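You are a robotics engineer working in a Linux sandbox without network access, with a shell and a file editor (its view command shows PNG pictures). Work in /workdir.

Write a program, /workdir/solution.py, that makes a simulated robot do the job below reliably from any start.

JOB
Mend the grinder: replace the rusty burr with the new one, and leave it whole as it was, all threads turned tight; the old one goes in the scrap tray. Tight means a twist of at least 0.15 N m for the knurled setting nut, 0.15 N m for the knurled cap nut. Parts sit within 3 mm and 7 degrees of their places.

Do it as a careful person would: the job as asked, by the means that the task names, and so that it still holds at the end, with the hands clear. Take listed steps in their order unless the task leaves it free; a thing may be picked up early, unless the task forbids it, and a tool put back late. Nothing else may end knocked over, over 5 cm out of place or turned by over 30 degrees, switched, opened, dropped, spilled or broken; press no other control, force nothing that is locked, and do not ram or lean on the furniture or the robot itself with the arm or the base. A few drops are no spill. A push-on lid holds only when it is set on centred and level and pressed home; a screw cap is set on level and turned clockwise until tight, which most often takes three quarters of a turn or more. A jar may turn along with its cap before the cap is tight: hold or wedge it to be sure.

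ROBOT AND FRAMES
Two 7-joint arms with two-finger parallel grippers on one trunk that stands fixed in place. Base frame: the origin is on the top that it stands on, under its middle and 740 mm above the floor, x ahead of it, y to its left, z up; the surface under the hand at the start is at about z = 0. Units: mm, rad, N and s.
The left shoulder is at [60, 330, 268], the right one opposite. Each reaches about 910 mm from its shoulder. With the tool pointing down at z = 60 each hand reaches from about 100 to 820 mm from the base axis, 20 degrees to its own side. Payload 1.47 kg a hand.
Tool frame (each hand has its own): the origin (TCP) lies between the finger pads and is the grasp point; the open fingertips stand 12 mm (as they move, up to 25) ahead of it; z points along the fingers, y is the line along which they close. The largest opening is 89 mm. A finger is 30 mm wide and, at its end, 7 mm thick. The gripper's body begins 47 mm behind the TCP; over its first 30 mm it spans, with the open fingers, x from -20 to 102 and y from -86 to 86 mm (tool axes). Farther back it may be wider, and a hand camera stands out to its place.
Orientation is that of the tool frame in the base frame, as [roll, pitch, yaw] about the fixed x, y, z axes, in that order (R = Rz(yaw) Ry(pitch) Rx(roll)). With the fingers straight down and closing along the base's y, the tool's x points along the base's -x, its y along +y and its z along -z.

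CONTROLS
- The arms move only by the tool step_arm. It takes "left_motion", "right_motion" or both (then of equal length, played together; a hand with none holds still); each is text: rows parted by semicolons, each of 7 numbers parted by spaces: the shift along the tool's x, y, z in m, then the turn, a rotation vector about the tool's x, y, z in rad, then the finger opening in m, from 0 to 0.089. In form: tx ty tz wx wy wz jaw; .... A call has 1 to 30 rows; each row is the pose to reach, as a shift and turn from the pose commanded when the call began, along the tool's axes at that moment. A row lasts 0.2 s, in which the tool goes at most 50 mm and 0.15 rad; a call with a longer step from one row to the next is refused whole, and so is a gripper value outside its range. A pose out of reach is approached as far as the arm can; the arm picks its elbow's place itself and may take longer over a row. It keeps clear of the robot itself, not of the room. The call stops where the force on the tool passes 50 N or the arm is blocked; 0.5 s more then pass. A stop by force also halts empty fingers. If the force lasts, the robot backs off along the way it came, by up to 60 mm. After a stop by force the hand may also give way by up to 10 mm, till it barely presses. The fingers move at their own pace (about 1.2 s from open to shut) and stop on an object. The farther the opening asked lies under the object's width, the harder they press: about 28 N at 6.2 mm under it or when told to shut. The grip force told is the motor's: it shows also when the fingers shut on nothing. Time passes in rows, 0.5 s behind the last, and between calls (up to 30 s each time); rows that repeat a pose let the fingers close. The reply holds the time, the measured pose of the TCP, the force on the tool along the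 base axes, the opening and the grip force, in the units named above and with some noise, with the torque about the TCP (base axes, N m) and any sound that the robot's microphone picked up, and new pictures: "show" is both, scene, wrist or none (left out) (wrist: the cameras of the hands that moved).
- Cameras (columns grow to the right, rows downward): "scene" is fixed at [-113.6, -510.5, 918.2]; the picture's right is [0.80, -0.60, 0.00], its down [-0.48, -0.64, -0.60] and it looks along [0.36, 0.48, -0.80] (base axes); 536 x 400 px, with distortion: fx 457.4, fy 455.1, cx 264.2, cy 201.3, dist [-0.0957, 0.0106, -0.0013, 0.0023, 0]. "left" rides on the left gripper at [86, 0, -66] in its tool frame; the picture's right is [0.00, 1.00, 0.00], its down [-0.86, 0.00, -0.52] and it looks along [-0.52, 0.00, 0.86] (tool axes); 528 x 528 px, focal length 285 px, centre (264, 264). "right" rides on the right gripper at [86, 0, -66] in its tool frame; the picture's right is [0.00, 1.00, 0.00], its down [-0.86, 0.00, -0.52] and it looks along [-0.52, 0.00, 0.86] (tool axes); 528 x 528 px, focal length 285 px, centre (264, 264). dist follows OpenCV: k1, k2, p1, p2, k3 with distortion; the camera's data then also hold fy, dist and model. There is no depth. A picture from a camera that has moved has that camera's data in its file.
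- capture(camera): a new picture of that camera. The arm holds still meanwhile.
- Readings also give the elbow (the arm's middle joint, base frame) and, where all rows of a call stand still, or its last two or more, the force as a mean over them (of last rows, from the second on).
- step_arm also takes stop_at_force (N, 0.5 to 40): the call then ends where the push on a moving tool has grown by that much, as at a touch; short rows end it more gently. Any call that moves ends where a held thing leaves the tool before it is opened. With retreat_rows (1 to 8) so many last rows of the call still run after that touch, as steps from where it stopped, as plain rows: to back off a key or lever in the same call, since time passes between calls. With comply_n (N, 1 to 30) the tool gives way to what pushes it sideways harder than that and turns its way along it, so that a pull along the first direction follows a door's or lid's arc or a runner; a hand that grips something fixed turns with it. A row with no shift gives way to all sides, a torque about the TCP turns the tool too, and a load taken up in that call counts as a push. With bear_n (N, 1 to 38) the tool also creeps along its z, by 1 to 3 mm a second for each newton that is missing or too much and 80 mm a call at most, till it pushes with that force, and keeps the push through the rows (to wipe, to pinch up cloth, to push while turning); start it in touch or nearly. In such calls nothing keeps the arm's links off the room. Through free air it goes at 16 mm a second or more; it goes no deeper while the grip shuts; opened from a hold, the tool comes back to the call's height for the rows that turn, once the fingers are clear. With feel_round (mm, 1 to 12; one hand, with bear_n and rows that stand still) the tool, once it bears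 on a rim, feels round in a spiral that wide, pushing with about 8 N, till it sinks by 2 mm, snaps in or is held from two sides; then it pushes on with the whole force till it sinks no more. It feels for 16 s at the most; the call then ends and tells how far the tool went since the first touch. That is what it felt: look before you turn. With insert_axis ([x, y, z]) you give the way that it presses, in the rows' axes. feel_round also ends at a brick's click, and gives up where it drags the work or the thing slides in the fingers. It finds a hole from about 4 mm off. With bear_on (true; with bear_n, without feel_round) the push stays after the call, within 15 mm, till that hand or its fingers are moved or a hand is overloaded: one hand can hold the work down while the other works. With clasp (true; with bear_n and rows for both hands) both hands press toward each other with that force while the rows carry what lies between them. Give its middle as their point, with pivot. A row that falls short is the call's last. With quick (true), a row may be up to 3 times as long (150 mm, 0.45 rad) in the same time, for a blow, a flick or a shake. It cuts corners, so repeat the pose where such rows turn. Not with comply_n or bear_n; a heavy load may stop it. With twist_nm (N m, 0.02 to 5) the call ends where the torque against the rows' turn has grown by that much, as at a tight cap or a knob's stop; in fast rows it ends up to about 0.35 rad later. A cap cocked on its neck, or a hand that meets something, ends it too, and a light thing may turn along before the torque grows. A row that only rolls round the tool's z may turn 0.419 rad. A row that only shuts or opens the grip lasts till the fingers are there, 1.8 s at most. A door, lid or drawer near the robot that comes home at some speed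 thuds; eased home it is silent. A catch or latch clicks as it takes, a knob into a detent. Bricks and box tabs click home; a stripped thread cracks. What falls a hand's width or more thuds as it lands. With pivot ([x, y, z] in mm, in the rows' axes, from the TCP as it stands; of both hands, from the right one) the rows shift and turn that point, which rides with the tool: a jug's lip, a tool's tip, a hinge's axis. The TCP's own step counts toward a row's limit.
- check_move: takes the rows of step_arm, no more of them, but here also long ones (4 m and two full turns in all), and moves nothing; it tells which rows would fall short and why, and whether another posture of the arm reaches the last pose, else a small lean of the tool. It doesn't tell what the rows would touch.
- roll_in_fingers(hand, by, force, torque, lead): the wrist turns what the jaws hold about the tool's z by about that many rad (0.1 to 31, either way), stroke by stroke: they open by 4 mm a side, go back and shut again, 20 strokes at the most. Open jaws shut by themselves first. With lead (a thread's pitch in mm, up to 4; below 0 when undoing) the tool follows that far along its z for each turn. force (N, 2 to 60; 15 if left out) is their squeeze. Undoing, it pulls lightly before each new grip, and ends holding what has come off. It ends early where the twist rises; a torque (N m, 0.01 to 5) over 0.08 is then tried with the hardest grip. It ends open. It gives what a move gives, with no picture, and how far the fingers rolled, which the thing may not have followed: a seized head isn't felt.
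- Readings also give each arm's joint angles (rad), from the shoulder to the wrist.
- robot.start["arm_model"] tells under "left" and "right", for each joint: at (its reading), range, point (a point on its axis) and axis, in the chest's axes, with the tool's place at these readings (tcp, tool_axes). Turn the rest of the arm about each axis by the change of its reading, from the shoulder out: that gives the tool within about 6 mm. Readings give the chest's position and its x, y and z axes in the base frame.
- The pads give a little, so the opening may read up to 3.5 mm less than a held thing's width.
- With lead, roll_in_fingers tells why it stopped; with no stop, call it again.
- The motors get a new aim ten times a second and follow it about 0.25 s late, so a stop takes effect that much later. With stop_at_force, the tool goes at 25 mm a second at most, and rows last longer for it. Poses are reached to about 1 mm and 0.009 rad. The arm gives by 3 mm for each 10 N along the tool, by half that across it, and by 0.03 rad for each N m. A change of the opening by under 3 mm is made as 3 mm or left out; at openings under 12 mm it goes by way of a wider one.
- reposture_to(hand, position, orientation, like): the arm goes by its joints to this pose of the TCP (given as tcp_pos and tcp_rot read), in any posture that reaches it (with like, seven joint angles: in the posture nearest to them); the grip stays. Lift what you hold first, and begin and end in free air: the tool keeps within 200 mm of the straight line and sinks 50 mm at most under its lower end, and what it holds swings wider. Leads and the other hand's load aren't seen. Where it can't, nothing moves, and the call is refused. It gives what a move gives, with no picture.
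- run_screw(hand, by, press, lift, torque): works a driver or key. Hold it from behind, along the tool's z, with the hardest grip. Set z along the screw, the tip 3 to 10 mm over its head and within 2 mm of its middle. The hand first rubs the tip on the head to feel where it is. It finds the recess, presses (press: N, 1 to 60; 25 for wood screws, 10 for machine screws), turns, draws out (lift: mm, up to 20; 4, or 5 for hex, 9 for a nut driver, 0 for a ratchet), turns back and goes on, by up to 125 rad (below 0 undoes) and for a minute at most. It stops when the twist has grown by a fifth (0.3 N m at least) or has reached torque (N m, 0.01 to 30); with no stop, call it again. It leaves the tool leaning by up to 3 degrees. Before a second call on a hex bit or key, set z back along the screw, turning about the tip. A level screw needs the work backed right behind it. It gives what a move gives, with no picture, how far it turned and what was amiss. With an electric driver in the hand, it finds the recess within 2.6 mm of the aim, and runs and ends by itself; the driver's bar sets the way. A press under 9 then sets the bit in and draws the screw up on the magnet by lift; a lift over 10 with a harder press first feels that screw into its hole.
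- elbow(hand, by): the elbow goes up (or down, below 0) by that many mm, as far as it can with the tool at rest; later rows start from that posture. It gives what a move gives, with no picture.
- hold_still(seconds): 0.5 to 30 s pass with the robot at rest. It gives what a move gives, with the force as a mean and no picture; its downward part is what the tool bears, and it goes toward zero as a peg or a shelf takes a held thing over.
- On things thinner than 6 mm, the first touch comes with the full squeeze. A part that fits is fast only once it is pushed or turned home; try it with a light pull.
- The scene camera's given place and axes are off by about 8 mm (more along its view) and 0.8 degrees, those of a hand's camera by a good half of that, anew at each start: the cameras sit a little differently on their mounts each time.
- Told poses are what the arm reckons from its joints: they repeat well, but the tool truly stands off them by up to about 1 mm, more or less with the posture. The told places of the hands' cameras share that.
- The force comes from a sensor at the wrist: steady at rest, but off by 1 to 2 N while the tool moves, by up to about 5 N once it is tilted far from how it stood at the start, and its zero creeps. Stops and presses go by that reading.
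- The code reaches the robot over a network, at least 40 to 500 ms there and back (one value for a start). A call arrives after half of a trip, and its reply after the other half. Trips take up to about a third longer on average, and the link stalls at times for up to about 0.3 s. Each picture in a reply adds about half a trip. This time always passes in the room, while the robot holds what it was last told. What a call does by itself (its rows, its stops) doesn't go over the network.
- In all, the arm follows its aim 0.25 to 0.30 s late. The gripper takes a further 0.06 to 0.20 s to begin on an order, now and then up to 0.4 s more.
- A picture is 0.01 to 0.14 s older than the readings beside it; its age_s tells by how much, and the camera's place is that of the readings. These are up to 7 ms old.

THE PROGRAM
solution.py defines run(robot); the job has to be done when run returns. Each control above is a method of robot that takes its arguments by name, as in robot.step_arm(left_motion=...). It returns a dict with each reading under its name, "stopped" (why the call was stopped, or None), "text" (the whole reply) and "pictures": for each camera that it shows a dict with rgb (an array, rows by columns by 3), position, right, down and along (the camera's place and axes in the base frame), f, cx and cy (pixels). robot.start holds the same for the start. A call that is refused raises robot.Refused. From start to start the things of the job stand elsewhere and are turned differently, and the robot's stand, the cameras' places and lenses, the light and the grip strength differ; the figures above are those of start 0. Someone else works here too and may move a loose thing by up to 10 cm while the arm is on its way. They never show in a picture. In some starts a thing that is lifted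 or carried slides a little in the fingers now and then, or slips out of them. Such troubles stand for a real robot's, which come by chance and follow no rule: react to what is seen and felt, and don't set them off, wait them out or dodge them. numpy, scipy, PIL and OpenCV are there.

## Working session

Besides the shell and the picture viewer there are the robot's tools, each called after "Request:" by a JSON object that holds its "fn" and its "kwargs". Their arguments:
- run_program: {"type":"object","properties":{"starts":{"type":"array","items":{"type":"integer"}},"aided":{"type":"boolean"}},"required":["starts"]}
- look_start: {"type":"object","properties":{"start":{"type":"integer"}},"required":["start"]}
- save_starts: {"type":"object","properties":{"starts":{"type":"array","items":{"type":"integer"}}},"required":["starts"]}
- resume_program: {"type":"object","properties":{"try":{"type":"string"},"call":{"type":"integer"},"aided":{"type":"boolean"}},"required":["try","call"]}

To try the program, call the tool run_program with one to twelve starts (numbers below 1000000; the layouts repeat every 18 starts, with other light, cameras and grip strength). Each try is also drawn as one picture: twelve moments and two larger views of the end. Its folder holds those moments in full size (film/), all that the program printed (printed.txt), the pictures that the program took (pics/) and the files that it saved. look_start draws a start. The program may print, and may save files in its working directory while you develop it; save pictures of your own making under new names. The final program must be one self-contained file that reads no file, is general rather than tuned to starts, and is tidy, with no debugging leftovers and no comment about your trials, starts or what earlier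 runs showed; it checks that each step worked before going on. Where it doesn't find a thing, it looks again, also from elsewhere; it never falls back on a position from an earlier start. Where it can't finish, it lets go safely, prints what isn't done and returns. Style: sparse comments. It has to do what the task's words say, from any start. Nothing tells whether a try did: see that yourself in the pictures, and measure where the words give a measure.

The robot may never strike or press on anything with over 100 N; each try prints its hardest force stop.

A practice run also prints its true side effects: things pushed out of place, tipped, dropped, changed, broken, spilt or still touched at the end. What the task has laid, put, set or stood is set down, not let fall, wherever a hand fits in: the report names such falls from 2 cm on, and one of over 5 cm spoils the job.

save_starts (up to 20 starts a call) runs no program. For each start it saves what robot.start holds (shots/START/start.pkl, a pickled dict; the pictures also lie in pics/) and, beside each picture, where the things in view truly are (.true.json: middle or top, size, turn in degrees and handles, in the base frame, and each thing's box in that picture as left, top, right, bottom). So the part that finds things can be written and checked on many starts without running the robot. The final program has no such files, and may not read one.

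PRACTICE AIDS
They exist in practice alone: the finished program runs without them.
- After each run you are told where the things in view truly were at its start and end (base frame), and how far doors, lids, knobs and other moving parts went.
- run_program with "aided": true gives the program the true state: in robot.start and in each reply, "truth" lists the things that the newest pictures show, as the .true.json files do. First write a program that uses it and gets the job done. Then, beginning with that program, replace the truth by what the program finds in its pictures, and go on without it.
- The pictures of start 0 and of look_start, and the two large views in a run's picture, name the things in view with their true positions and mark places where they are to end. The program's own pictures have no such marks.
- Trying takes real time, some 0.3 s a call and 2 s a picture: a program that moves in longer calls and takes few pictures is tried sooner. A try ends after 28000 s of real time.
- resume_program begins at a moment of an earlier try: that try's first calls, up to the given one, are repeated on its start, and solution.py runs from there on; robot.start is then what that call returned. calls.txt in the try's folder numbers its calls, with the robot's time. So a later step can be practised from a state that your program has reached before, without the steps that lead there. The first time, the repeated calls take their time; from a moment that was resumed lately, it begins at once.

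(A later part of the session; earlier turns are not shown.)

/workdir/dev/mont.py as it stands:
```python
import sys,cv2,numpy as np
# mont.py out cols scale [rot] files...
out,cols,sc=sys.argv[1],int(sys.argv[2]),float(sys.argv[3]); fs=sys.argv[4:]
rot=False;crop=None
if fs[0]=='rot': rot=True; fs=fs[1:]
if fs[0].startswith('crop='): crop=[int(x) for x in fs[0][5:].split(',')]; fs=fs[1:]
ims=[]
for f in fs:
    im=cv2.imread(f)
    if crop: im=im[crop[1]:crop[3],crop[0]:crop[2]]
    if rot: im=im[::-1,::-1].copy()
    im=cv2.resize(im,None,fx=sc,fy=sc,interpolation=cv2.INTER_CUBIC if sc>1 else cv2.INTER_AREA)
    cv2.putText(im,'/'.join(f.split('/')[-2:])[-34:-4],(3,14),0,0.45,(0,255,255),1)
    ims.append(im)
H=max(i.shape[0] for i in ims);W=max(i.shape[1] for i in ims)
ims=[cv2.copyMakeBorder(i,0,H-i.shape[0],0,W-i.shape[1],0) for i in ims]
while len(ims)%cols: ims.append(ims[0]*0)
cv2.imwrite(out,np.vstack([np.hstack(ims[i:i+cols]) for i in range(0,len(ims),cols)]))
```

```bash
cd /workdir; cat src/f_job.py src/z_debug.py
```

```text
# ---------------------------------------------------------------- the scene

SEEN = 0.4
TIGHT = 0.3


class Bench:
    """What stands where, and how the hands find it and find room."""

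    def __init__(self, robot):
        self.hands = [Hand(robot, "left"), Hand(robot, "right")]
        self.hand, self.shunned = self.hands[0], None
        self.parts = grinder_parts()
        self.old_burr, _, self.hopper, _, self.crank, self.cap = self.parts
        self.new_burr = replace(self.old_burr, name="new burr")
        self.fitted = list(self.parts)
        self.table = Table()
        self.grinder = self.tray = self.mat = None

    def stand_by(self, hand):
        hand.travel(Pose(np.array([280, hand.side * 500, 350.0]), facing(0.0)))

    def use_hand(self, *places):
        """The hand that best reaches the grinder and these places, with the other one out of its way."""
        wrists = np.array([at(self.grinder.p, 480)] + [at(p, 280) for p in places])
        hand = min(self.hands, key=lambda h: h.strain(wrists).sum() - 50 * h.side + 1000 * (h is self.shunned))
        if hand is not self.hand:
            self.stand_by(self.hand)
            self.hand = hand
        if not hand.calibrated:
            self.calibrate(hand)
        return hand

    def look_down(self, hand, p, z, twist=0.0):
        hand.travel(Pose(at(p, z), facing(hand.bearing(p) + twist)))
        return hand.look()

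    def survey(self):
        """Look over the table till the grinder, the tray and the mat are found."""
        best = SEEN
        for x, y in ((330, 230), (280, 150), (380, 330)):
            for hand in sorted(self.hands, key=lambda h: h.side * h.pose.p[1]):
                hand.travel(Pose(np.array([x, hand.side * y, 350.0]), facing(0.0)))
            for hand in self.hands:
                view = hand.look()
                self.note_table(view)
                value, pose = search(view, replace(BOX, core=stack(self.fitted)),
                                     np.array([270, hand.side * 0.6 * y, 0]), 260, BOX_WALLS)
                if value > best:
                    best, self.grinder = value, pose
            if all(thing is not None for thing in (self.grinder, self.tray, self.mat)):
                self.stand_by(self.hands[1])
                return
        raise Setback("the grinder, the tray or the mat was not found")

    def note_table(self, view):
        self.table.add(view)
        self.tray = find_patch(view, "red", 26, (110, 130)) or self.tray
        self.mat = find_patch(view, "blue", MAT_TOP, (110, 110)) or self.mat

    def calibrate(self, hand):
        """Find how the camera sits on the hand by looking at the grinder from three sides."""
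        hand.jaw = 89.0
        aside = upright(self.grinder.p, hand.bearing(self.grinder.p)).place([0, hand.side * 50, 0])
        views = [self.look_down(hand, aside, 300)]
        self.find_grinder(views[0], 25)
        views += [self.look_down(hand, self.grinder.p, z, twist) for twist, z in ((1.6, 250), (-1.6, 235))]
        solids = [*stack(self.fitted), *BOX.extras]
        mount, grinder = calibrate(views, solids, self.grinder, hand.told_mount)
        if min(view.score(solids, grinder, BOX_WALLS) for view in views) < SEEN:
            raise Setback("the views of the grinder do not agree")
        hand.mount, self.grinder, hand.calibrated = mount, grinder, True
        for view in views:
            self.table.add(view)

    def find_grinder(self, view, radius):
        for reach in (radius, 130):
            value, pose = search(view, replace(BOX, core=stack(self.fitted)), at(self.grinder.p, 0), reach, BOX_WALLS)
            if value > SEEN:
                self.grinder = upright(at(pose.p, 0), self.grinder.yaw + wrap(pose.yaw - self.grinder.yaw, BOX.period))
                return
        raise Setback("the grinder is not where it was")

    def check_grinder(self, view, but=None):
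        """Bring the grinder's pose up to date, and make sure that it stands under the hand."""
        before, hand = self.grinder, self.hand
        solids = assembly([part for part in self.fitted if part is not but])
        hidden_by = BOX_WALLS + ([Placed(s, but.seated) for s in but.solids] if but in self.fitted else [])
        if hand.part:
            hidden_by += [Placed(s, before.inverse() @ view.tool @ hand.hold) for s in hand.part.solids]
        shifts = disc_of_shifts(8, 0.5)
        pose = Pose(before.p + shifts[view.scan(solids, before, shifts, hidden_by=hidden_by).argmax()], before.R)
        pose = refine([view], solids, pose, [3, 3, 0.01, 0, 0, 0.05], hidden_by=hidden_by)
        if view.score(solids, pose, hidden_by) > SEEN:
            self.grinder = pose
        else:
            self.find_grinder(self.look_down(hand, before.p, 340), 25)
        if flat_distance(before.p, self.grinder.p) > 4:
            raise Setback("the grinder has moved")

    def others(self, part):
        """What can hide a part on the grinder, in the grinder's frame."""
        return assembly([other for other in self.fitted if other is not part]) + BOX_WALLS

    def on_grinder(self, view, part):
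        """The height of a part on the shaft, or None if it is not there."""
        best, top = (SEEN, None), SHAFT_TOP - (50 if part is self.hopper else 0)
        for low in np.arange(part.seat - 1, top, 12):
            hidden_by = [Placed(solid, upright(-low * UP)) for solid in self.others(part)]
            rises = np.arange(0, 12, 0.5)
            scores = view.scan(part.shape.core, self.grinder @ upright(low * UP), np.outer(rises, UP), 0.5, 1.5, hidden_by)
            if scores.max() > best[0]:
                best = scores.max(), low + rises[scores.argmax()]
        return best[1]

    def note_yaw(self, view, part):
        """Measure how the hopper or the crank is turned on the grinder; a loose crank sags."""
        trials = [self.grinder @ Pose(part.seat * UP, rot_z(part.yaw + by) @ rot_y(sag))
                  for by in np.arange(-0.5, 0.5, 0.03 / part.shape.period) * part.shape.period
                  for sag in (0.0, 0.13)[:1 + (part is self.crank)]]
        pose = max(trials, key=lambda trial: view.scan(part.shape.extras, trial, disc_of_shifts(1.5, 1), 1.0).max())
        pose = refine([view], part.solids, pose, [0.5, 0.5, 1, 0.02, 0.02, 0.05])
        if view.score(part.shape.extras, pose) < 0.25:
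            raise Setback(f"the turn of the {part.name} could not be seen")
        part.yaw = wrap(pose.yaw - self.grinder.yaw)
        if part.home_yaw is None:
            part.home_yaw = part.yaw

    def level_at(self, view, part, p):
        """The height of what a part stands on, by the colour round its foot."""
        angles = np.linspace(0, 2 * PI, 24)
        ring = view.project(p + (part.radius + 6) * np.c_[np.cos(angles), np.sin(angles), 0 * angles])
        for colour, level in (("blue", MAT_TOP), ("red", TRAY_FLOOR)):
            if view.sample(view.coloured(colour), ring).mean() > 0.3:
                return level
        return 0.0

    def spot(self, view, part, radius):
        """Look for a standing part round its last place."""
        value, pose = search(view, part.shape, part.pose.p, radius)
        level = self.level_at(view, part, pose.p) if pose.p[2] < 40 else pose.p[2]
        if abs(level - pose.p[2]) > 2:
            value, pose = search(view, part.shape, view.on_level(view.project(pose.p), level), 6)
        part.lost = value < SEEN + 0.1
        if not part.lost:
            yaw = part.pose.yaw + wrap(pose.yaw - part.pose.yaw, part.shape.period or 2 * PI)
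            part.pose = upright(at(pose.p, level), yaw)
        return not part.lost

    def loose(self, but):
        return [part for part in self.parts + [self.new_burr]
                if part.pose is not None and not part.lost and part not in (but, *self.fitted)]

    def things(self, but):
        """Points on the grinder and on each loose part whose place is known."""
        return ([self.grinder.place(cloud(assembly(self.fitted) + BOX_WALLS))]
                + [part.pose.place(part.points) for part in self.loose(but)])

    def unexplained(self, view, part):
        """The places on the table where the view shows something that is not accounted for."""
        odd = view.open & ~(view.coloured("wood") | view.coloured("blue") | view.coloured("red"))
        for points in self.things(part):
            cv2.fillConvexPoly(odd, cv2.convexHull(np.round(view.project(points)).astype(np.int32)), 0)
        odd = cv2.morphologyEx(odd, cv2.MORPH_OPEN, np.ones((3, 3), np.uint8))
        odd = cv2.dilate(odd, cv2.getStructuringElement(cv2.MORPH_ELLIPSE, (int(part.radius / 2) | 1,) * 2))
        places = view.on_level(np.argwhere(odd[::2, ::2])[:, ::-1] * 2, 8) - 8 * UP
        ground = cv2.morphologyEx(self.ground().astype(np.uint8), cv2.MORPH_CLOSE, np.ones((9, 9), np.uint8)) > 0
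        return places[ground[self.table.cells(places)] & (np.linalg.norm(places - view.camera.p, axis=1) < 520)]

    def ground(self):
        """The cells of the table that hold nothing but known things."""
        known = self.table.disc(self.grinder.p, 95) | self.table.disc(self.tray.p, 95) | self.table.disc(self.mat.p, 85)
        return self.table.bare | known

    def locate(self, part):
        """Find a part that has been dropped or moved, however it lies."""
        middle = part.pose.p
        hand = self.use_hand(middle)
        hand.jaw = 89.0
        if flat_distance(middle, self.grinder.p) < 70 and self.fits_next(part):
            view = self.look_down(hand, self.grinder.p, 234)
            if self.on_grinder(view, part) is not None:
                self.fitted.append(part)
                part.lost = False
                return
        rejected = []
        for p, z, twist in ([(middle, 234, twist) for twist in (0.0, 2.1, -2.1)]
                            + [(np.array([300, y, 0]), 340, twist) for y in (0, 250, -250) for twist in (1.5, -1.5)]):
            hand = self.use_hand(p)
            view = self.look_down(hand, p, z, twist)
            self.note_table(view)
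            places = self.unexplained(view, part)
            for value, pose in guesses(view, part, places)[:3] if len(places) else []:
                place = middle_of(part, pose)
                if value > SEEN - 0.05 and all(flat_distance(place, other) > 15 for other in rejected):
                    if self.inspect(part, place):
                        return
                    rejected.append(place)
        raise Missing(f"the {part.name} was not found")

    def fits_next(self, part):
        return len(self.fitted) == (0 if part.shape is BURR else self.parts.index(part))

    def inspect(self, part, place):
        """Look at a place from close by and from two sides; tells if the part rests there."""
        hand, views = self.use_hand(place), []
        for twists in (np.arange(0.6, 2.5, 0.3), -np.arange(0.6, 2.5, 0.3)):
            options = [Pose(at(place, place[2] + z), facing(hand.bearing(place) + twist))
                       for twist in twists for z in np.array([70, 110, 160]) + np.ptp(part.points[:, 2])]
            hand.travel(self.roomiest(hand, options, 89.0, extra=lambda pose: pose.p[2] / 2))
            views.append(hand.look())
        place = at(place, self.level_at(views[0], part, place))
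        fits = [pose for view in views for _, pose in guesses(view, part, place + disc_of_shifts(12, 1.2))[:2]]
        value, pose = max((settle(views, part, pose, 3.0) for pose in fits), key=lambda fit: fit[0])
        if value > SEEN + 0.05:
            part.lost = False
            part.pose = pose if pose.tilt > 0.3 else upright(at(pose.p, place[2]), pose.yaw)
            if part is self.hopper and pose.tilt <= 0.3:
                self.spot(views[1], part, 6)
            return True
        return False

    def crowding(self, but):
        flat = [self.tray.place(cloud(TRAY)), self.mat.place(cloud(MAT))]
        return self.table.crowding(self.ground(), self.things(but) + flat)

    def roomiest(self, hand, options, opening, but=None, extra=lambda pose: 0.0):
        """Of some poses for the tool, the one within reach that has most room and strains the arm least."""
        crowding, points = self.crowding(but), hand.points(opening)

        def cost(pose):
            twist = abs(wrap(pose.yaw - hand.bearing(pose.p)))
            strain = max(hand.strain(pose.place(WRIST)), hand.strain(at(pose.place(WRIST), 480)))
            return crowding(pose.place(points)) + strain + 10 * twist + 500 * (twist > 2.75) + extra(pose)

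        for pose in sorted(options, key=cost)[:12]:
            if hand.can_reach(pose):
                return pose
        raise OutOfReach(f"the {hand.name} hand does not reach there")

    def parking(self, hand, tool, twists):
        """A pose on a bare place near the grinder, for a tool pose that puts the held part on the origin."""
        covered = ~self.table.bare | self.table.disc(self.tray.p, 75) | self.table.disc(self.mat.p, 65)
        for points in self.things(hand.part):
            covered[self.table.cells(points)] = True
        room = cv2.distanceTransform((~covered).astype(np.uint8), cv2.DIST_L2, 5) * self.table.CELL
        places = self.table.points[46:112:4, 60:260:4].reshape(-1, 3)
        footprint = (tool @ hand.hold).place(hand.part.points[::5])
        poses = [upright(p, hand.bearing(p) + twist) for p in places[room[self.table.cells(places)] > 30] for twist in twists]

        def cost(pose):
            gap = room[self.table.cells((pose @ tool.inverse()).place(footprint))].min()
            return 0.5 * flat_distance(pose.p, self.grinder.p) + 4 * max(0, 40 - gap) + 1000 * (gap < 10)

        options = sorted((pose @ tool for pose in poses), key=lambda pose: cost(pose) + hand.strain(pose.place(WRIST)))
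        return self.roomiest(hand, options[:400], hand.gripped + 20, hand.part, cost)


# ---------------------------------------------------------------- the job

class Repair(Bench):
    def __init__(self, robot):
        super().__init__(robot)
        self.plan = ([(self.take_off, part) for part in reversed(self.parts)]
                     + [(self.put_on, part) for part in [self.new_burr] + self.parts[1:]])

    def run(self):
        self.persist(self.survey)
        self.persist(self.note_crank)
        searches = 2
        while self.plan:
            try:
                self.persist(*self.plan[0])
                self.plan.pop(0)
            except Missing:
                if self.hopper not in self.fitted or not searches:
                    raise
                searches -= 1
                self.plan_search()

    def plan_search(self):
        """A part that is nowhere to be seen may be in the hopper, so that has to come off."""
        (step, missing), above = self.plan[0], self.fitted[2:]
        dig = [(self.take_off, part) for part in [*reversed(above), missing]]
        if step == self.put_on:
            self.plan = dig + [(self.put_on, part) for part in above] + self.plan
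< truncated lines 287-443 >
...ng(hand, tool, (-1.8, -1.5, -1.2, 1.2, 1.5, 1.8)), 20.0)
        except Setback:
            if hand.part:
                self.set_down(hand, goal, 20.0)
            raise
        finally:
            part.lost = True
        self.inspect(part, at(middle_of(part, part.pose), 0))

    def set_down(self, hand, goal, slack=12.0):
        """Lower the held part till it touches, near this pose of the tool, and let go."""
        part = hand.part
        hand.travel(Pose(goal.p + 42 * UP, goal.R))
        touched = hand.shift(-32 * UP, step=5, stop_at_force=3) or hand.shift(-18 * UP, step=2, stop_at_force=3)
        if not touched or hand.measured.p[2] > goal.p[2] + slack:
            self.table.bare &= ~self.table.disc(hand.held.p, 30)
            raise Setback(f"the {part.name} did not meet the surface where it should")
        hand.let_go()
        hand.shift(-48 * hand.pose.R[:, 2])

    def stand_on(self, hand, foot, heading):
        """Stand the held part on a point, and see that it stays there."""
        part = hand.part
        hand.travel(hand.pose_for(foot + 42 * UP, heading, 0.15))
        self.check_hold(hand, hand.look())
        self.set_down(hand, hand.pose_for(foot, heading, 0.15))
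        part.pose = upright(at(part.pose.p, foot[2]), part.pose.yaw)
        if not self.spot(hand.look(), part, 10):
            raise Setback(f"the {part.name} does not stand where it was put")

    def park(self, hand):
        goal = self.parking(hand, hand.pose_for(np.zeros(3), 0.0), np.arange(-2.0, 2.1, 0.5))
        self.stand_on(hand, at((goal @ hand.hold).p, 0), goal.yaw)

    # ------------------------------------------------------------ taking apart

    def take_off(self, part):
        if part is self.old_burr:
            self.scrap(self.take(part, self.tray.p))
        else:
            self.park(self.take(part))

    def hover(self, hand, part, heading):
        """Look at the grinder from above it, ready to go down on a part; gives the view."""
        hand.travel(hand.grip_pose(part, at(self.grinder.p, CLEAR_HEIGHT + 3 - part.tip), heading))
        view = hand.look()
        self.check_grinder(view, part)
        return view

    def lift_off(self, hand, part):
        hand.jaw = part.width + 20
        foot = self.grinder.place(part.seat * UP)
        then = self.grinder.yaw + (part.home_yaw or part.yaw) if part.shape.period else None
        heading = self.heading_at(hand, part, foot, self.grinder.yaw + part.yaw, then)
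        view = self.hover(hand, part, heading)
        height = self.on_grinder(view, part) or part.seat
        if height < part.seat + 2.5 and not part.pitch:
            height = part.seat
        if part.shape.period:
            self.note_yaw(view, part)
            heading += wrap(self.grinder.yaw + part.yaw - heading, PI)
        if part.pitch:
            hand.spin(-hand.STROKE - hand.roll)
            heading = hand.pose.yaw
        hand.jaw = part.width + 12
        try:
            self.grip(hand, part, self.grinder @ upright(height * UP, part.yaw), heading)
        except Setback:
            if self.on_grinder(view, part) is None:
                self.fitted.remove(part)
                part.pose, part.lost = self.grinder, True
            raise
        if part.pitch:
            self.unscrew(hand, part)
        self.fitted.remove(part)
        part.lost = False
        self.rise(hand)

    def unscrew(self, hand, part):
        for _ in range(12):
            angle = hand.STROKE - hand.roll
            level = hand.pose.p[2] + part.pitch * angle / (2 * PI)
            hand.spin(angle, level + 1 - hand.pose.p[2], rest=3)
            if not self.threaded(hand):
                return
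            hand.regrip(at(self.grinder.p, level), -hand.STROKE)
        raise Setback(f"the {part.name} did not come free")

    def threaded(self, hand):
        """Pull lightly to feel whether the nut is held by its thread."""
        for _ in range(2):
            if hand.force[2] - hand.tare[2] < -2.0:
                return True
            hand.shift(1.2 * UP, rest=3)
        return hand.force[2] - hand.tare[2] < -2.0

    def scrap(self, hand):
        part = hand.part
        for twist, z in ((0.0, 260), (1.3, 300), (-1.3, 300), (0.0, 380)):
            heading = hand.bearing(self.tray.p) + twist
            hand.travel(hand.high(Pose(upright(self.tray.p, heading).place([50, 0, z]), facing(heading, part.lean))))
            tray = find_patch(hand.look(), "red", 26, (110, 130))
            if tray:
                break
        else:
            raise Setback("the scrap tray was not found")
        self.tray, foot = tray, tray.place(TRAY_FLOOR * UP)
        self.stand_on(hand, foot, self.heading_at(hand, part, foot))
        if part.pose.p[2] != TRAY_FLOOR or flat_distance(part.pose.p, tray.p) > 35:
            raise Setback("the rusty burr is not in the tray")

    # ------------------------------------------------------------ putting together

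    def put_on(self, part):
        if part.pose is None:
            self.find_spare(part)
        hand = self.take(part)
        self.slip_on(hand, part)
        if part.pitch:
            self.screw_on(hand, part)
        else:
            self.fitted.append(part)
        hand.let_go()
        hand.move(hand.high(hand.pose), step=20)
        self.verify(hand, part)

    def find_spare(self, part):
        hand = self.use_hand(self.mat.p)
        hand.jaw = 89.0
        part.pose = upright(at(self.mat.p, MAT_TOP))
        self.spot(self.look_down(hand, self.mat.p, 150), part, 60)

    def verify(self, hand, part):
        """See that a part sits at its height and is turned as it was."""
        view = hand.look()
        self.check_grinder(view, part)
        height = self.on_grinder(view, part)
        if height is None:
            view = self.hover(hand, part, hand.bearing(self.grinder.p))
            height = self.on_grinder(view, part)
        if height is None or abs(height - part.seat) > 3:
            raise Setback(f"the {part.name} does not sit in its place")
        if part.shape.period:
            self.note_yaw(view, part)
            if abs(wrap(part.yaw - part.home_yaw, part.shape.period)) > 0.07:
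                raise Setback(f"the {part.name} is not turned as it was")

    def slip_on(self, hand, part):
        """Lower the held part over the shaft till it rests on its seat or on the start of its thread."""
        if part.shape.period:
            part.yaw = part.home_yaw
            heading = hand.heading_for(self.grinder.yaw + part.yaw)
        else:
            heading = self.heading_at(hand, part, self.grinder.place(part.seat * UP))
        hand.travel(hand.pose_for(at(self.grinder.p, CLEAR_HEIGHT), heading, 0.03))
        view = hand.look()
        if not self.check_hold(hand, view):
            self.park(hand)
            raise Setback(f"the {part.name} did not sit well in the fingers")
        self.check_grinder(view)
        if part.shape.period:
            heading = hand.heading_for(self.grinder.yaw + part.yaw)
        if part.pitch:
            hand.spin(hand.STROKE - hand.roll)
            heading = hand.pose.yaw
        rest, entry = part.seat + part.thread, SHAFT_TOP - (50 if part is self.hopper else 0)
        level, offset = entry + 4, np.zeros(3)
        for attempt in range(12):
            hand.move(hand.pose_for(at(self.grinder.p + offset, level), heading, 0.03), rest=3)
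            if level > entry:
                hand.tare = hand.force
            hand.shift((rest - 6 - level) * UP, step=3, stop_at_force=4 if level > entry else 7)
            if hand.held.p[2] < min(rest + 4, entry - 1.7):
                return
            level, push = hand.held.p[2] + 3, at(hand.force - hand.tare, 0)
            hand.shift(3 * UP)
            if level < entry:
                offset = at(hand.held.p - self.grinder.p, 0) + 0.12 * push + rot_z(2.4 * attempt) @ [0.4, 0, 0]
            elif np.linalg.norm(push) > 0.7 and np.linalg.norm(offset) < 2.5:
                offset = offset + push / np.linalg.norm(push)
            else:
                offset = rot_z(2.4 * attempt) @ [1.5 + 0.12 * attempt, 0, 0]
        raise Setback(f"the {part.name} did not go over the shaft")

    def screw_on(self, hand, part):
        about, start = at(hand.hold.p, 0), hand.pose.p[2]
        for stroke in range(12):
            angle = hand.STROKE + hand.roll
            firm = hand.spin(-angle, -part.pitch * angle / (2 * PI), 0.25, about, twist_nm=0.12)
            level = hand.pose.p[2]
            if not stroke:
                if not firm and not self.threaded(hand):
                    raise Setback(f"the thread of the {part.name} did not catch")
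                self.fitted.append(part)
            while firm and hand.roll > -hand.STROKE - 0.1:
                hand.spin(-0.06, rest=2)
                if hand.torque[2] > TIGHT:
                    if start - level < part.thread - 2.5:
                        raise Setback(f"the {part.name} binds before it is down")
                    return
            hand.regrip(at(self.grinder.p, level), hand.STROKE)
            about = np.zeros(3)
        raise Setback(f"the {part.name} did not tighten")


def run(robot):
    repair = Repair(robot)
    try:
        repair.run()
    except Setback:
        print("Not done:", ", ".join(f"{step.__name__.replace('_', ' ')} the {part.name}" for step, part in repair.plan))
    repair.leave()

# ---- development hooks
import pickle as _pk, traceback as _tb, functools as _ft
np.set_printoptions(suppress=True, precision=1, linewidth=250)
_LOG = open("log.txt", "w"); _S = dict(n=0, t=0.0, calls=0, truth={}, depth=0, step='')
_NAMES = {"hopper": "brass hopper", "crank": "grinder crank", "setting nut": "knurled setting nut", "cap nut": "knurled cap nut"}
def _log(*a):
    _LOG.write("%4d %6.1f " % (_S['calls'], _S['t']) + " ".join(str(x) for x in a) + "\n"); _LOG.flush()
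_print = print
def print(*a):
    _log("!!", *a); _print("c%d t%.0f" % (_S['calls'], _S['t']), _S['step'], *a)
def _P(P): return "%s y%.1f t%.1f" % (P.p, math.degrees(P.yaw), math.degrees(P.tilt))
def _T(name):
    t = _S['truth'].get(_NAMES.get(name, name))
    return "TRUE[%s y%s t%s z%s]" % (t['centre'][:2], t['yaw'], t['tilt'], t['foot_top_z']) if t else ""
class _Robot:
    def __init__(s, r): s.r = r; s.start = r.start; s.Refused = r.Refused
    def __getattr__(s, k):
        def call(**kw):
            _S['calls'] += 1
            r = getattr(s.r, k)(**kw); _S['t'] = r.get('clock', _S['t']); _S['reply'] = r
            if k == 'capture': _S['truth'] = {t['name']: t for t in r.get('truth') or []}
            if k == 'check_move' and 'fall short' in r['text']: _log('check', r['text'][:130])
            if k == 'step_arm':
                h = 'left' if 'left_motion' in kw else 'right'; rows = kw[h + '_motion'].split(';'); l = np.array(rows[-1].split(), float)
                st = (r['stopped'] or '').replace('the force on the tool changed by as much as was asked', 'touch').replace("; the commanded pose now lies on the row's line, as far along as the tool got", '')
                _log("   mv", h[0], len(rows), l[:3] * 1000, "%.2f" % l[5], "->", r[h + '_tcp_pos'], "q[%s]" % " ".join("%.2f" % q for q in r[h + '_joint angles']), "F", np.array(r.get(h + '_mean force', r[h + '_ft_force'])), "Tz", r[h + '_torque'][2], "o", r[h + '_opening'], st[:250],
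                     *([x for x in r['text'].split('\n') if 'ound' in x or 'heard' in x or 'microphone' in x][:1]))
            return r
        return call
_look = Hand.look
def _look2(self):
    v = _look(self); _S['n'] += 1; name = "%03d_%s" % (_S['n'], self.name[0]); p = _S['reply']['pictures'][self.name]
    _pk.dump({'pic': {k: x for k, x in p.items() if k != 'rgb'}, 'truth': _S['truth'], 'tool': tuple(v.tool), 'mount': tuple(self.mount), 'open': self.opening, 'step': _S['step'],
              'part': self.part and self.part.name, 'hold': self.hold and tuple(self.hold), 'grinder': _S['job'].grinder and tuple(_S['job'].grinder), 'fitted': [(q.name, q.yaw) for q in _S['job'].fitted],
              'loose': [(q.name, tuple(q.pose)) for q in _S['job'].loose(None)], 'bare': np.packbits(_S['job'].table.bare), 'tray': _S['job'].tray and tuple(_S['job'].tray), 'mat': _S['job'].mat and tuple(_S['job'].mat)}, open(name + '.pkl', 'wb'))
    cv2.imwrite(name + '.png', p['rgb'][..., ::-1]); _log("look", name, v.tool.p); return v
Hand.look = _look2
def _trace(owner, name, after=None):
    f = getattr(owner, name) if owner else globals()[name]
    @_ft.wraps(f)
    def g(*a, **k):
        if not after:
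            label = name + " " + " ".join(x.name for x in a if isinstance(x, Part)); _log("==", label)
            if name in ('take_off', 'put_on'): _S['step'] = label
        r = f(*a, **k)
        if after: _log(name, after(r, *a))
        return r
    setattr(owner, name, g) if owner else globals().__setitem__(name, g)
for _n in "take_off put_on pick_up stand_on lift_off unscrew slip_on screw_on scrap back_off stand_up locate inspect verify plan_search leave".split(): _trace(Repair, _n)
_trace(None, 'search', lambda r, v, sh, ar, rad, *a: "r%d %.2f %s" % (rad, r[0], _P(r[1])))
_trace(None, 'guesses', lambda r, v, p, pl, *a: "n%d " % len(pl) + " | ".join("%.2f %s t%.0f" % (x[0], middle_of(p, x[1])[:2].round(), math.degrees(x[1].tilt)) for x in r[:3]) + " " + _T(p.name))
_trace(Repair, 'inspect', lambda r, s, p, pl: "%s %s %s mid %s %s" % (p.name, r, _P(p.pose), middle_of(p, p.pose), _T(p.name)))
_trace(Repair, 'calibrate', lambda r, s, h: "%s mount %s %s grinder %s %s" % (h.name, h.mount.p - h.told_mount.p, np.degrees(turn_between(h.told_mount.R, h.mount.R)), _P(s.grinder), _T('hand grinder')))
_trace(Repair, 'check_grinder', lambda r, s, v, *a: "%s %s" % (_P(s.grinder), _T('hand grinder')))
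_trace(Repair, 'on_grinder', lambda r, s, v, p: "%s %s %s" % (p.name, r, _T(p.name)))
_trace(Repair, 'note_yaw', lambda r, s, v, p: "%s %.1f %s" % (p.name, math.degrees(wrap(p.yaw + s.grinder.yaw)), _T(p.name)))
_trace(Repair, 'spot', lambda r, s, v, p, *a: "%s %s %s %s" % (p.name, r, _P(p.pose), _T(p.name)))
_trace(Repair, 'check_hold', lambda r, s, h, v: "%s %s hold %s %.2f world %s %s" % (h.part.name, r, h.hold.p, v.score(h.part.solids, v.tool @ h.hold), _P(v.tool @ h.hold), _T(h.part.name)))
_trace(Repair, 'parking', lambda r, s, h, *a: "%s %s tw %.1f crowd %.0f" % (h.part.name, r.p, wrap(r.yaw - h.bearing(r.p)), s.crowding(h.part)(r.place(h.points(40)))))
_trace(Repair, 'heading_at', lambda r, s, h, p, f, *a: "%s %s tw %.1f crowd %.0f" % (h.name, p.name, wrap(r - h.bearing(f)), s.crowding(p)(h.grip_pose(p, f, r).place(h.points(p.width + 20)))))
_init = Repair.__init__
def _init2(self, robot): _S['job'] = self; _init(self, robot)
Repair.__init__ = _init2
_run = run
def run(robot):
    try: _run(_Robot(robot))
    except Exception:
        _log(_tb.format_exc()); _print(_tb.format_exc()[-500:])
    _print("end t%.0f calls %d" % (_S['t'], _S['calls']))
```

```bash
cd /workdir; sed -n 283,447p src/f_job.py
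```

```text
        (step, missing), above = self.plan[0], self.fitted[2:]
        dig = [(self.take_off, part) for part in [*reversed(above), missing]]
        if step == self.put_on:
            self.plan = dig + [(self.put_on, part) for part in above] + self.plan
        else:
            self.plan = dig + self.plan[len(dig):]

    def persist(self, step, *arguments):
        self.shunned = None
        for attempt in range(7):
            try:
                if attempt:
                    self.back_off()
                return step(*arguments)
            except Setback as setback:
                print(setback)
                if attempt == 6 or isinstance(setback, Missing):
                    raise
                if isinstance(setback, OutOfReach) and not self.hand.part:
                    self.shunned = self.hand

    def back_off(self):
        hand = self.hand
        if hand.part in self.fitted:
            hand.let_go()
        elif not hand.part and hand.jaw < 45:
            hand.set_jaw(min(89.0, max(hand.opening + 10, 45.0)))
        self.rise(hand)

    def leave(self):
        """Set down what is still held, and clear the hands."""
        for last_resort in (False, False, True):
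            try:
                self.back_off()
                if self.hand.part and not last_resort:
                    self.park(self.hand)
                return self.stand_by(self.hand)
            except Setback as setback:
                print(setback)

    def note_crank(self):
        hand = self.use_hand()
        view = self.look_down(hand, self.grinder.p, 270, 0.8)
        self.check_grinder(view, self.crank)
        self.note_yaw(view, self.crank)
        self.hopper.yaw = self.crank.yaw

    # ------------------------------------------------------------ handling

    def heading_at(self, hand, part, foot, yaw=0.0, then=None):
        """The best heading for gripping a standing part; `then` is its yaw on the grinder later."""
        bearing = hand.bearing(foot)
        headings = yaw + np.array([0, PI]) if part.shape.period else bearing + np.arange(-7, 8) * 0.3

        def later(pose):
            twist = 0 if then is None else abs(wrap(pose.yaw - yaw + then - hand.bearing(self.grinder.p)))
            return 10 * twist + 400 * (twist > 2.75)

        options = [hand.grip_pose(part, foot, heading) for heading in headings]
        return self.roomiest(hand, options, part.width + 20, part, later).yaw

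    def close_in(self, hand, goal, short=3.0):
        """Go straight down to a grip."""
        hand.move(Pose(at(goal.p, hand.pose.p[2]), goal.R), rest=3)
        hand.tare = hand.force
        if hand.move(goal, step=5, stop_at_force=4):
            if hand.measured.p[2] > goal.p[2] + short:
                raise Setback("the fingers met something on their way")
            hand.shift(UP)

    def grip(self, hand, part, pose, heading):
        self.close_in(hand, hand.grip_pose(part, pose.p, heading))
        hand.shut_on(part)
        hand.hold = hand.measured.inverse() @ pose
        hand.hold.p[1] = 0.0

    def check_hold(self, hand, view):
        """Measure how the part sits in the fingers; tells whether it sits as it was taken."""
        part, pivot, before = hand.part, np.array([0, 0, 18.0]), view.tool @ hand.hold
        shifts = disc_of_shifts(10, 0.5)[:, [0, 2, 1]] @ view.tool.R.T
        trials = []
        for tilt in np.arange(-5, 6) * 0.06:
            pose = view.tool @ Pose(pivot - rot_y(tilt) @ pivot, rot_y(tilt)) @ hand.hold
            scores = view.scan(part.solids, pose, shifts, spacing=1.5) - 0.006 * np.linalg.norm(shifts, axis=1)
            trials.append((scores.max() - 0.3 * abs(tilt), Pose(pose.p + shifts[scores.argmax()], pose.R)))
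        pose = max(trials, key=lambda trial: trial[0])[1]
        pose = refine([view], part.solids, pose, [1, 0.3, 1, 0.005, 0.03, 0.05 * bool(part.shape.period)], view.tool)
        if view.score(part.solids, pose) < 0.3:
            return False
        sunk = before.p[2] - pose.p[2]
        if abs(sunk) < 2.5:
            # The camera judges distance less well than the height at the grip was known.
            ray = pose.place(part.points.mean(axis=0)) - view.camera.p
            pose = Pose(pose.p + 0.8 * sunk * ray / ray[2], pose.R)
        hand.hold = view.tool.inverse() @ pose
        askew = math.acos(min(1.0, (facing(0, part.lean) @ hand.hold.R)[2, 2]))
        return abs(sunk) < 5 and askew < (0.06 if part.pitch else 0.2)

    def rise(self, hand):
        """Go straight up, giving way where the held part binds on the shaft."""
        for _ in range(5):
            if not hand.move(hand.high(hand.pose), step=5, stop_at_force=6):
                return
            hand.shift(0.15 * at(hand.force, 0) - 2 * UP)
        raise Setback("the hand could not rise freely")

    def take(self, part, to=None):
        """Get a part into a hand, standing, from wherever it is."""
        places = [] if to is None else [to]
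        for _ in range(8):
            if self.hand.part is part:
                return self.hand
            if part in self.fitted:
                self.lift_off(self.use_hand(*places), part)
            elif part.lost:
                self.locate(part)
            elif part.pose.tilt > 0.3:
                self.stand_up(self.use_hand(part.pose.p), part)
            else:
                self.pick_up(self.use_hand(part.pose.p, *places), part)
        raise Setback(f"the {part.name} could not be taken")

    def pick_up(self, hand, part):
        before, then = part.pose, self.grinder.yaw + part.home_yaw if part.shape.period else None
        heading = self.heading_at(hand, part, before.p, before.yaw, then)
        hand.jaw = part.width + 20
        hand.travel(hand.grip_pose(part, before.p + 45 * UP, heading))
        if self.spot(hand.look(), part, 14) and flat_distance(before.p, part.pose.p) < 6:
            if part.shape.period:
                heading += wrap(part.pose.yaw - heading, PI)
            self.grip(hand, part, part.pose, heading)
            hand.shift(15 * UP, step=8)

    def stand_up(self, hand, part):
        """Take a fallen part from the side that is up, and tip it toward its foot as far as the wrist allows."""
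        pose, waist = part.pose, part.pose.place(part.shape.waist)
        points, axis = pose.place(part.points), pose.R[:, 2]
        top = math.atan2(axis[1], axis[0])
        options = []
        for heading in top + (np.arange(12) * PI / 6 if pose.tilt > 2.95 else np.array([0, PI])):
            for lean in (0.26, 0.0, -0.35):
                R = facing(heading, lean)
                lowest = max(points[:, 2].min(), 0) + 1.5 + 15 * abs(math.sin(lean))
                beyond = min(10, (waist[2] - lowest) / math.cos(lean))
                grip = Pose(waist + (beyond - fingertip(min(part.shape.girth - 15, 70))) * R[:, 2], R)
                if grip.local(points)[:, 2].min() > -42:
                    options.append(grip)
                    break
        goal = self.roomiest(hand, options, part.shape.girth, part,
                             lambda grip: 100 * (pose.tilt < 2.95 and abs(wrap(grip.yaw - top)) > 1))
        hand.jaw = part.shape.girth
        hand.travel(Pose(goal.p + (points[:, 2].max() + 15 - waist[2]) * UP, goal.R))
        part.lost = True
        self.close_in(hand, goal, 7.0)
        hand.shut_on(part, anyhow=True)
        hand.hold = hand.measured.inverse() @ pose
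        hand.shift(15 * UP, step=8)
        R = max((facing(0, lean) for lean in np.arange(-0.96, 0.27, 0.02)), key=lambda R: (R @ hand.hold.R)[2, 2])
        tool = Pose(-middle_of(part, Pose(np.zeros(3), R) @ hand.hold), R)
        try:
            self.set_down(hand, self.parking(hand, tool, (-1.8, -1.5, -1.2, 1.2, 1.5, 1.8)), 20.0)
        except Setback:
            if hand.part:
                self.set_down(hand, goal, 20.0)
            raise
```

```bash
cd /workdir; cat dev/lg.sh dev/d2.py dev/x2.py; ls runs/012_start8 | head -80; cat runs/012_start8/printed.txt | head -60
```

```text
#!/bin/bash
# lg.sh run from to [grep-pattern] : compact log
awk -v a=$2 -v b=$3 '$1>=a && $1<=b' /workdir/runs/$1/log.txt | grep -v " search " | grep -E "${4:-.}" | sed -E 's/q\[([^ ]+ ){6}([^ ]+)\]/q7 \2/; s/ +/ /g; s/stopped in row ([0-9]+) \(\w+ hand\):/@\1/; s/the commanded pose is now.*//; s/\[ /[/g; s/\.0([],])/\1/g; s/, /,/g' | cut -c1-${5:-170}
import pickle,glob,os,sys,time
for f in sorted(glob.glob('src/[a-y]_*.py')): exec(compile(open(f).read(),f,'exec'))
np.set_printoptions(suppress=True,precision=2,linewidth=200)
NOM=Pose(np.array([86.5,0,-66.2]),np.c_[[0,1,0],[-0.8558,0,-0.5173],[-0.5173,0,0.8558]])
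def campose(p):
    R=np.c_[p['right'],p['down'],p['along']]; u,_,v=np.linalg.svd(R); return Pose(np.array(p['position'],float),u@v)
def load(f,mount=None):
    d=pickle.load(open(f,'rb')); p=d['pic']
    if 'rgb' not in p: p['rgb']=cv2.imread(f[:-4]+'.png')[...,::-1]
    if 'last' in d: op=d['last']['left_opening']; T={t['name']:t for t in d['truth'] or []}
    else: op=d['open']; T=d['truth']
    if mount is None: mount=Pose(*d['mount']) if 'mount' in d else NOM
    v=View(p,Pose(*d['tool']) if 'tool' in d else campose(p)@NOM.inverse(),mount,op); v.T=T; v.name=f; v.d=d; return v
def overlay(v,items,sc=3,half=None,gain=None):
    g=gain or 170/np.percentile(v.rgb,80)
    im=cv2.resize(np.clip(255*(v.rgb[...,::-1]*g/255)**0.7,0,255).astype(np.uint8),None,fx=sc,fy=sc,interpolation=cv2.INTER_CUBIC)
    P=[]
    for it in items:
        _,px,_=v.edges(it[0],it[1],1.5,it[2] if len(it)>2 else ()); P.append(px)
        for q in px: cv2.circle(im,tuple(int(x) for x in (q+0.5)*sc),1,(0,255,0),-1)
    if half:
        P=np.vstack(P); c=((P.min(0)+P.max(0))/2*sc).astype(int); im=cv2.getRectSubPix(im,(2*half,2*half),(float(c[0]),float(c[1])))
    return im
def sheet(ims,cols,out):
    while len(ims)%cols: ims=ims+[ims[0]*0]
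    cv2.imwrite(out,np.vstack([np.hstack(ims[i:i+cols]) for i in range(0,len(ims),cols)]))
def run(robot):
    import re
    R=Repair(robot); L,Rt=R.hands
    why=set()
    def rng(H,p,z):
        out=[]
        for sgn in (1,-1):
            G=Pose(at(p,z),facing(H.bearing(p))); sh=H.pose.local(G.p); a=turn_between(H.pose.R,G.R)[2]
            rows=[(H.pose.local(at(p,340)),a*UP,40.),(sh,a*UP,40.)]+[(sh,(a-sgn*k*0.2)*UP,40.) for k in range(1,15)]
            t=robot.check_move(**H.motion(rows))['text']
            m=re.search(r'row (\d+)',t)
            if 'fall short' in t: why.add(re.search(r'\d: ([^;]*)',t).group(1))
            out.append(('%.1f'%(sgn*0.2*(int(m.group(1))-3)) if int(m.group(1))>2 else 'X'+m.group(1)) if 'fall short' in t else 'ok')
        return '/'.join(out)
    def table(H): return ' | '.join(rng(H,np.array([*p,0.]),198)+' '+rng(H,np.array([*p,0.]),174) for p in ((243,-184),(225,-205),(200,-173),(179,-140),(256,-217),(159,29)))
    L.travel(Pose(np.array([380,100,350.]),facing(-0.6)))
    R.stand_by(Rt); _print('A',table(L))
    for pos,like in (((320,-335,395),[1.325,-1.066,-0.585,2.1,-0.55,1.963,0]),((330,-480,400),[1.2,-1.2,-1.0,2.1,-1.0,1.9,0]),((330,-480,400),[0.5,-0.8,-0.8,2.1,-0.6,1.8,0])):
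        try:
            r=robot.reposture_to(hand='right',position=list(pos),orientation=[PI,0,0],like=like)
            _print(pos,np.array(r['right_joint angles']),r['right_elbow'],table(L))
        except Exception as e: _print(e)
    Rt.read(r); Rt.pose=Rt.measured
    R.stand_by(L)
    r=robot.elbow(hand='right',by=300); Rt.read(r); Rt.pose=Rt.measured; _print(r['text'][:100],np.array(r['right_joint angles']),r['right_elbow'])
    Rt.travel(Pose(np.array([330,-230,350.]),facing(0.3))); _print('right',table(Rt)); _print(why)
    R.stand_by(Rt)
    p=np.array([243,-184,0.]); L.travel(Pose(at(p,230),facing(L.bearing(p))))
    r=robot.step_arm(left_motion=';'.join('0 0 0 0 0 %.2f 0.04'%(0.4*k) for k in range(1,8))); _print(r['stopped'],'##',r['text'][:420])
001_l.pkl
001_l.png
002_r.pkl
002_r.png
003_l.pkl
003_l.png
004_r.pkl
004_r.png
005_l.pkl
005_l.png
006_l.pkl
006_l.png
007_l.pkl
007_l.png
008_l.pkl
008_l.png
009_l.pkl
009_l.png
010_l.pkl
010_l.png
011_l.pkl
011_l.png
012_l.pkl
012_l.png
013_l.pkl
013_l.png
014_l.pkl
014_l.png
015_l.pkl
015_l.png
016_l.pkl
016_l.png
017_l.pkl
017_l.png
018_l.pkl
018_l.png
019_l.pkl
019_l.png
020_l.pkl
020_l.png
021_l.pkl
021_l.png
022_l.pkl
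022_l.png
023_l.pkl
023_l.png
024_r.pkl
024_r.png
025_r.pkl
025_r.png
026_r.pkl
026_r.png
027_r.pkl
027_r.png
028_r.pkl
028_r.png
029_r.pkl
029_r.png
030_r.pkl
030_r.png
031_r.pkl
031_r.png
032_r.pkl
032_r.png
033_r.pkl
033_r.png
034_r.pkl
034_r.png
035_r.pkl
035_r.png
036_r.pkl
036_r.png
037_r.pkl
037_r.png
038_r.pkl
038_r.png
039_r.pkl
039_r.png
040_l.pkl
040_l.png
c202 t438 take_off rusty burr the right arm fell short: out of reach
end t1021 calls 533
```

```bash
cd /workdir; grep -n "== put_on cap" runs/012_start8/log.txt runs/012_start11/log.txt runs/012_start17/log.txt; dev/lg.sh 012_start8 478 540 . 190
```

```text
runs/012_start8/log.txt:510: 370  745.5 == put_on cap nut
runs/012_start11/log.txt:462: 340  708.1 == put_on cap nut
runs/012_start17/log.txt:492: 359  718.6 == put_on cap nut
 478 943.5 mv l 3 [0. 0. 0.] 0.06 -> [194.2,-77.5,197.4] q7 -0.58 F [-0.5 -0.7 -0.1] Tz 0.04 o 25.5 
 479 944.8 mv l 3 [0. 0. 0.] 0.06 -> [194.2,-77.5,197.4] q7 -0.64 F [-1. -0.6 0.1] Tz -0.02 o 25.1 
 480 946.0 mv l 3 [0. 0. 0.] 0.06 -> [194.2,-77.4,197.4] q7 -0.69 F [-1. -0.8 0.2] Tz 0.22 o 25.1 
 481 947.3 mv l 3 [0. 0. 0.] 0.06 -> [194.2,-77.4,197.4] q7 -0.75 F [-1.1 -0.6 0.1] Tz 0.28 o 25.5 
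 482 948.5 mv l 3 [0. 0. 0.] 0.06 -> [194.2,-77.4,197.4] q7 -0.81 F [-0.8 -0.5 0.1] Tz 0.2 o 25.5 
 483 949.8 mv l 3 [0. 0. 0.] 0.06 -> [194.2,-77.3,197.4] q7 -0.88 F [-1. -0.6 0.3] Tz 0.19 o 25.8 
 484 951.0 mv l 3 [0. 0. 0.] 0.06 -> [194.2,-77.3,197.3] q7 -0.93 F [-0.6 -0.3 0.3] Tz 0.22 o 25.8 
 485 952.3 mv l 3 [0. 0. 0.] 0.06 -> [194.2,-77.3,197.3] q7 -0.99 F [-0.7 -0.4 0.2] Tz 0.16 o 25.8 
 486 953.5 mv l 3 [0. 0. 0.] 0.06 -> [194.2,-77.2,197.3] q7 -1.05 F [-0.4 -0.5 0.2] Tz 0.1 o 25.5 
 487 954.8 mv l 3 [0. 0. 0.] 0.06 -> [194.2,-77.2,197.3] q7 -1.12 F [-0.6 -0.7 0.2] Tz 0.03 o 25.5 
 488 956.0 mv l 3 [0. 0. 0.] 0.06 -> [194.3,-77.2,197.3] q7 -1.18 F [-0.6 -0.6 0.2] Tz 0.12 o 25.1 
 489 957.3 mv l 3 [0. 0. 0.] 0.06 -> [194.4,-77.1,197.3] q7 -1.23 F [-0.7 -0.4 0.1] Tz 0.23 o 25.1 
 490 958.5 mv l 3 [0. 0. 0.] 0.06 -> [194.3,-77.2,197.3] q7 -1.29 F [0. 1.6 0.5] Tz 0.28 o 25.5 
 491 959.7 mv l 3 [0. 0. 0.] 0.06 -> [194,-77.4,197.3] q7 -1.36 F [-0.5 -0.7 0.2] Tz 0.23 o 25.5 
 492 961.0 mv l 3 [0. 0. 0.] 0.06 -> [194.1,-77.3,197.2] q7 -1.42 F [-0.5 -0.3 0.2] Tz 0.19 o 25.8 
 493 962.2 mv l 3 [0. 0. 0.] 0.06 -> [194.1,-77.2,197.2] q7 -1.48 F [-0.1 -0.6 -0. ] Tz 0.16 o 25.8 
 494 963.5 mv l 3 [0. 0. 0.] 0.06 -> [194,-77.2,197.1] q7 -1.54 F [-0.5 -0.6 0.1] Tz 0.17 o 25.8 
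 495 964.7 mv l 3 [0. 0. 0.] 0.06 -> [194.1,-77.2,197.1] q7 -1.60 F [-0. -0.7 0.1] Tz 0.12 o 25.5 
 496 966.0 mv l 3 [0. 0. 0.] 0.06 -> [194,-77.2,197.1] q7 -1.66 F [-0.6 -0.7 0.3] Tz 0.04 o 25.5 
 497 967.2 mv l 3 [0. 0. 0.] 0.06 -> [194.1,-77.2,197.1] q7 -1.72 F [-0.6 -0.8 0.1] Tz 0.11 o 25.1 
 498 968.4 mv l 3 [0. 0. 0.] 0.06 -> [194.3,-77.1,197.1] q7 -1.77 F [-0.4 -0.7 0.1] Tz 0.23 o 25.1 
 499 969.7 mv l 3 [0. 0. 0.] 0.06 -> [194.3,-77.2,197.1] q7 -1.84 F [-0.5 -0.6 0.2] Tz 0.3 o 25.5 
 500 970.9 mv l 3 [0. 0. 0.] 0.06 -> [194.4,-77.2,197.1] q7 -1.90 F [-0.5 -0.7 0.4] Tz 0.19 o 25.5 
 501 972.2 mv l 3 [0. 0. 0.] 0.06 -> [194.4,-77.1,197] q7 -1.96 F [-0.6 -1.3 0.4] Tz 0.22 o 25.8 
 502 973.4 mv l 3 [0. 0. 0.] 0.06 -> [194.5,-77.1,197] q7 -2.02 F [-0.7 -0.8 0.3] Tz 0.21 o 25.8 
 503 974.7 mv l 3 [0. 0. 0.] 0.06 -> [194.2,-77.2,197] q7 -2.08 F [-0.2 1.7 0.8] Tz 0.13 o 25.8 
 504 975.9 mv l 3 [0. 0. 0.] 0.06 -> [194.1,-77.1,196.9] q7 -2.14 F [-0.7 0. 0.2] Tz 0.07 o 25.5 
 505 977.2 mv l 3 [0. 0. 0.] 0.06 -> [194.1,-77.2,196.9] q7 -2.20 F [-0.6 -0.5 0.1] Tz -0.01 o 25.5 
 506 978.4 mv l 3 [0. 0. 0.] 0.06 -> [194.2,-77.2,196.9] q7 -2.25 F [-0.8 -0.8 0.1] Tz 0.14 o 25.1 
 507 979.6 mv l 3 [0. 0. 0.] 0.06 -> [194.4,-77.2,196.9] q7 -2.31 F [-0.8 -0.8 0. ] Tz 0.23 o 25.1 
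 508 980.9 mv l 3 [0. 0. 0.] 0.06 -> [194.4,-77.3,196.9] q7 -2.37 F [-0.4 -0.8 0. ] Tz 0.3 o 25.5 
 509 982.1 mv l 3 [0. 0. 0.] 0.06 -> [194.4,-77.3,196.9] q7 -2.44 F [-0.5 -0.9 -0. ] Tz 0.24 o 25.5 
 510 983.4 mv l 3 [0. 0. 0.] 0.06 -> [194.5,-77.3,196.9] q7 -2.50 F [-0.8 -0.8 0.2] Tz 0.24 o 25.8 
 511 984.6 mv l 3 [0. 0. 0.] 0.06 -> [194.5,-77.4,196.8] q7 -2.55 F [-0.8 -0.5 0.2] Tz 0.11 o 25.8 
 512 985.8 mv l 3 [0. 0. 0.] 0.06 -> [194.5,-77.4,196.8] q7 -2.62 F [-0.8 -0.7 0.3] Tz 0.05 o 25.8 
 513 987.9 mv l 3 [0. 0. 0.] 0.06 -> [194.2,-77.2,196.9] q7 -2.68 F [-0.9 -0.9 0.2] Tz 0.08 o 25.5 
 514 989.1 mv l 3 [0. 0. 0.] 0.06 -> [194.3,-77.2,197] q7 -2.74 F [-0.5 -0.6 -0.1] Tz -0.06 o 25.5 
 515 990.4 mv l 3 [0. 0. 0.] 0.06 -> [194.3,-77.1,197.1] q7 -2.80 F [-0.8 -0.5 0.1] Tz 0.14 o 25.1 
 516 991.6 mv l 3 [0. 0. 0.] 0.06 -> [194.2,-77.1,197.2] q7 -2.85 F [-2.1 0.4 0.3] Tz 0.19 o 25.1 
 517 992.8 mv l 3 [0. 0. 0.] 0.06 -> [194.3,-77.3,197.3] q7 -2.91 F [-1.1 -1.1 0.1] Tz 0.22 o 25.5 
 518 998.7 mv l 20 [-0.5 -0.1 -0.1] -5.71 -> [194.2,-78,197.3] q7 2.77 F [-0.7 -0.6 0.2] Tz 0.01 o 35.0 
 519 1000.7 mv l 3 [0. 0. 0.] 0.00 -> [194.1,-78,197.2] q7 2.77 F [-0.7 -0.6 0.2] Tz 0.06 o 25.5 
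 520 1001.6 mv l 23 [0. 0. 1.1] 5.57 -> [194.1,-78.1,197.2] q7 2.74 F [-0.5 -1. 0.4] Tz -0.09 o 25.8 @2 the torque grew by the amount asked; 
 521 1002.9 mv l 3 [0. 0. 0.] 0.06 -> [194.1,-78.1,197.2] q7 2.69 F [-0.9 -0.7 0.2] Tz 0.22 o 25.8 
 522 1004.1 mv l 3 [0. 0. 0.] 0.06 -> [194,-78,197.1] q7 2.62 F [-0.8 -0.8 0.1] Tz 0.17 o 25.8 
 523 1005.4 mv l 3 [0. 0. 0.] 0.06 -> [194,-78,197.1] q7 2.57 F [-0.8 -0.4 0.4] Tz 0.05 o 25.8 
 524 1006.8 mv l 3 [0. 0. 0.] 0.06 -> [193.9,-78,197.1] q7 2.51 F [-0.9 -0.6 -0.3] Tz -0.01 o 25.5 
 525 1008.0 mv l 3 [0. 0. 0.] 0.06 -> [193.9,-78,197.1] q7 2.44 F [-0.8 -0.3 0. ] Tz 0.06 o 25.1 
 526 1009.3 mv l 3 [0. 0. 0.] 0.06 -> [193.9,-78,197.1] q7 2.39 F [-0.9 -0.8 0.3] Tz 0.21 o 25.1 
 527 1010.6 mv l 3 [0. 0. 0.] 0.06 -> [193.9,-77.9,197.1] q7 2.34 F [-0.8 -0.4 0.5] Tz 0.34 o 25.1 
 528 1012.2 mv l 3 [0. 0. 0.] 0.00 -> [193.8,-77.9,197.1] q7 2.33 F [-0.5 -0.5 0.2] Tz 0.02 o 43.7 
 529 1013.3 mv l 2 [-0.1 0.1 -35.4] 0.00 -> [194.6,-78.2,233] q7 2.32 F [-0.9 -0.4 0. ] Tz 0.01 o 43.7 
 529 1013.3 == verify cap nut
 530 1013.3 look 063_l [194.6 -78.2 233. ]
 530 1013.3 check_grinder [194.6 -77.2 0. ] y5.0 t0.0 TRUE[[194,-77] y-84.0 t0 z[0,181]]
 530 1013.3 on_grinder cap nut 170.0 TRUE[[194,-77] y-68.0 t0 z[170,190]]
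 530 1013.3 == leave 
 530 1013.3 == back_off 
 531 1015.9 mv l 3 [0. 0. 0.] 0.00 -> [194.5,-78.3,232.7] q7 2.32 F [-1. -0.3 0.1] Tz 0.01 o 53.6 
 532 1016.7 mv l 1 [0. 0. 0.] 0.00 -> [194.5,-78.3,232.7] q7 2.32 F [-1. -0.3 0.1] Tz 0.01 o 53.6 
 533 1021.0 mv l 18 [553. -188.1 -119.2] 1.10 -> [279.9,499.8,350] q7 0.33 F [-0.7 0.3 0.1] Tz 0.0 o 53.6 
```

```bash
cd /workdir; python3 dev/mont.py v/m.png 3 0.8 start0/pics/000_scene.png start0/pics/000_left.png start0/pics/000_right.png; ls runs/012_start8/ | grep -v "_[lr]\."; ls runs/012_start8/film
```

```text
calls.txt
film
film.png
log.txt
pics
printed.txt
solution.py
00_0s.png
01_45s.png
02_80s.png
03_117s.png
04_181s.png
05_256s.png
06_319s.png
07_445s.png
08_618s.png
09_761s.png
10_892s.png
11_1021s.png
```

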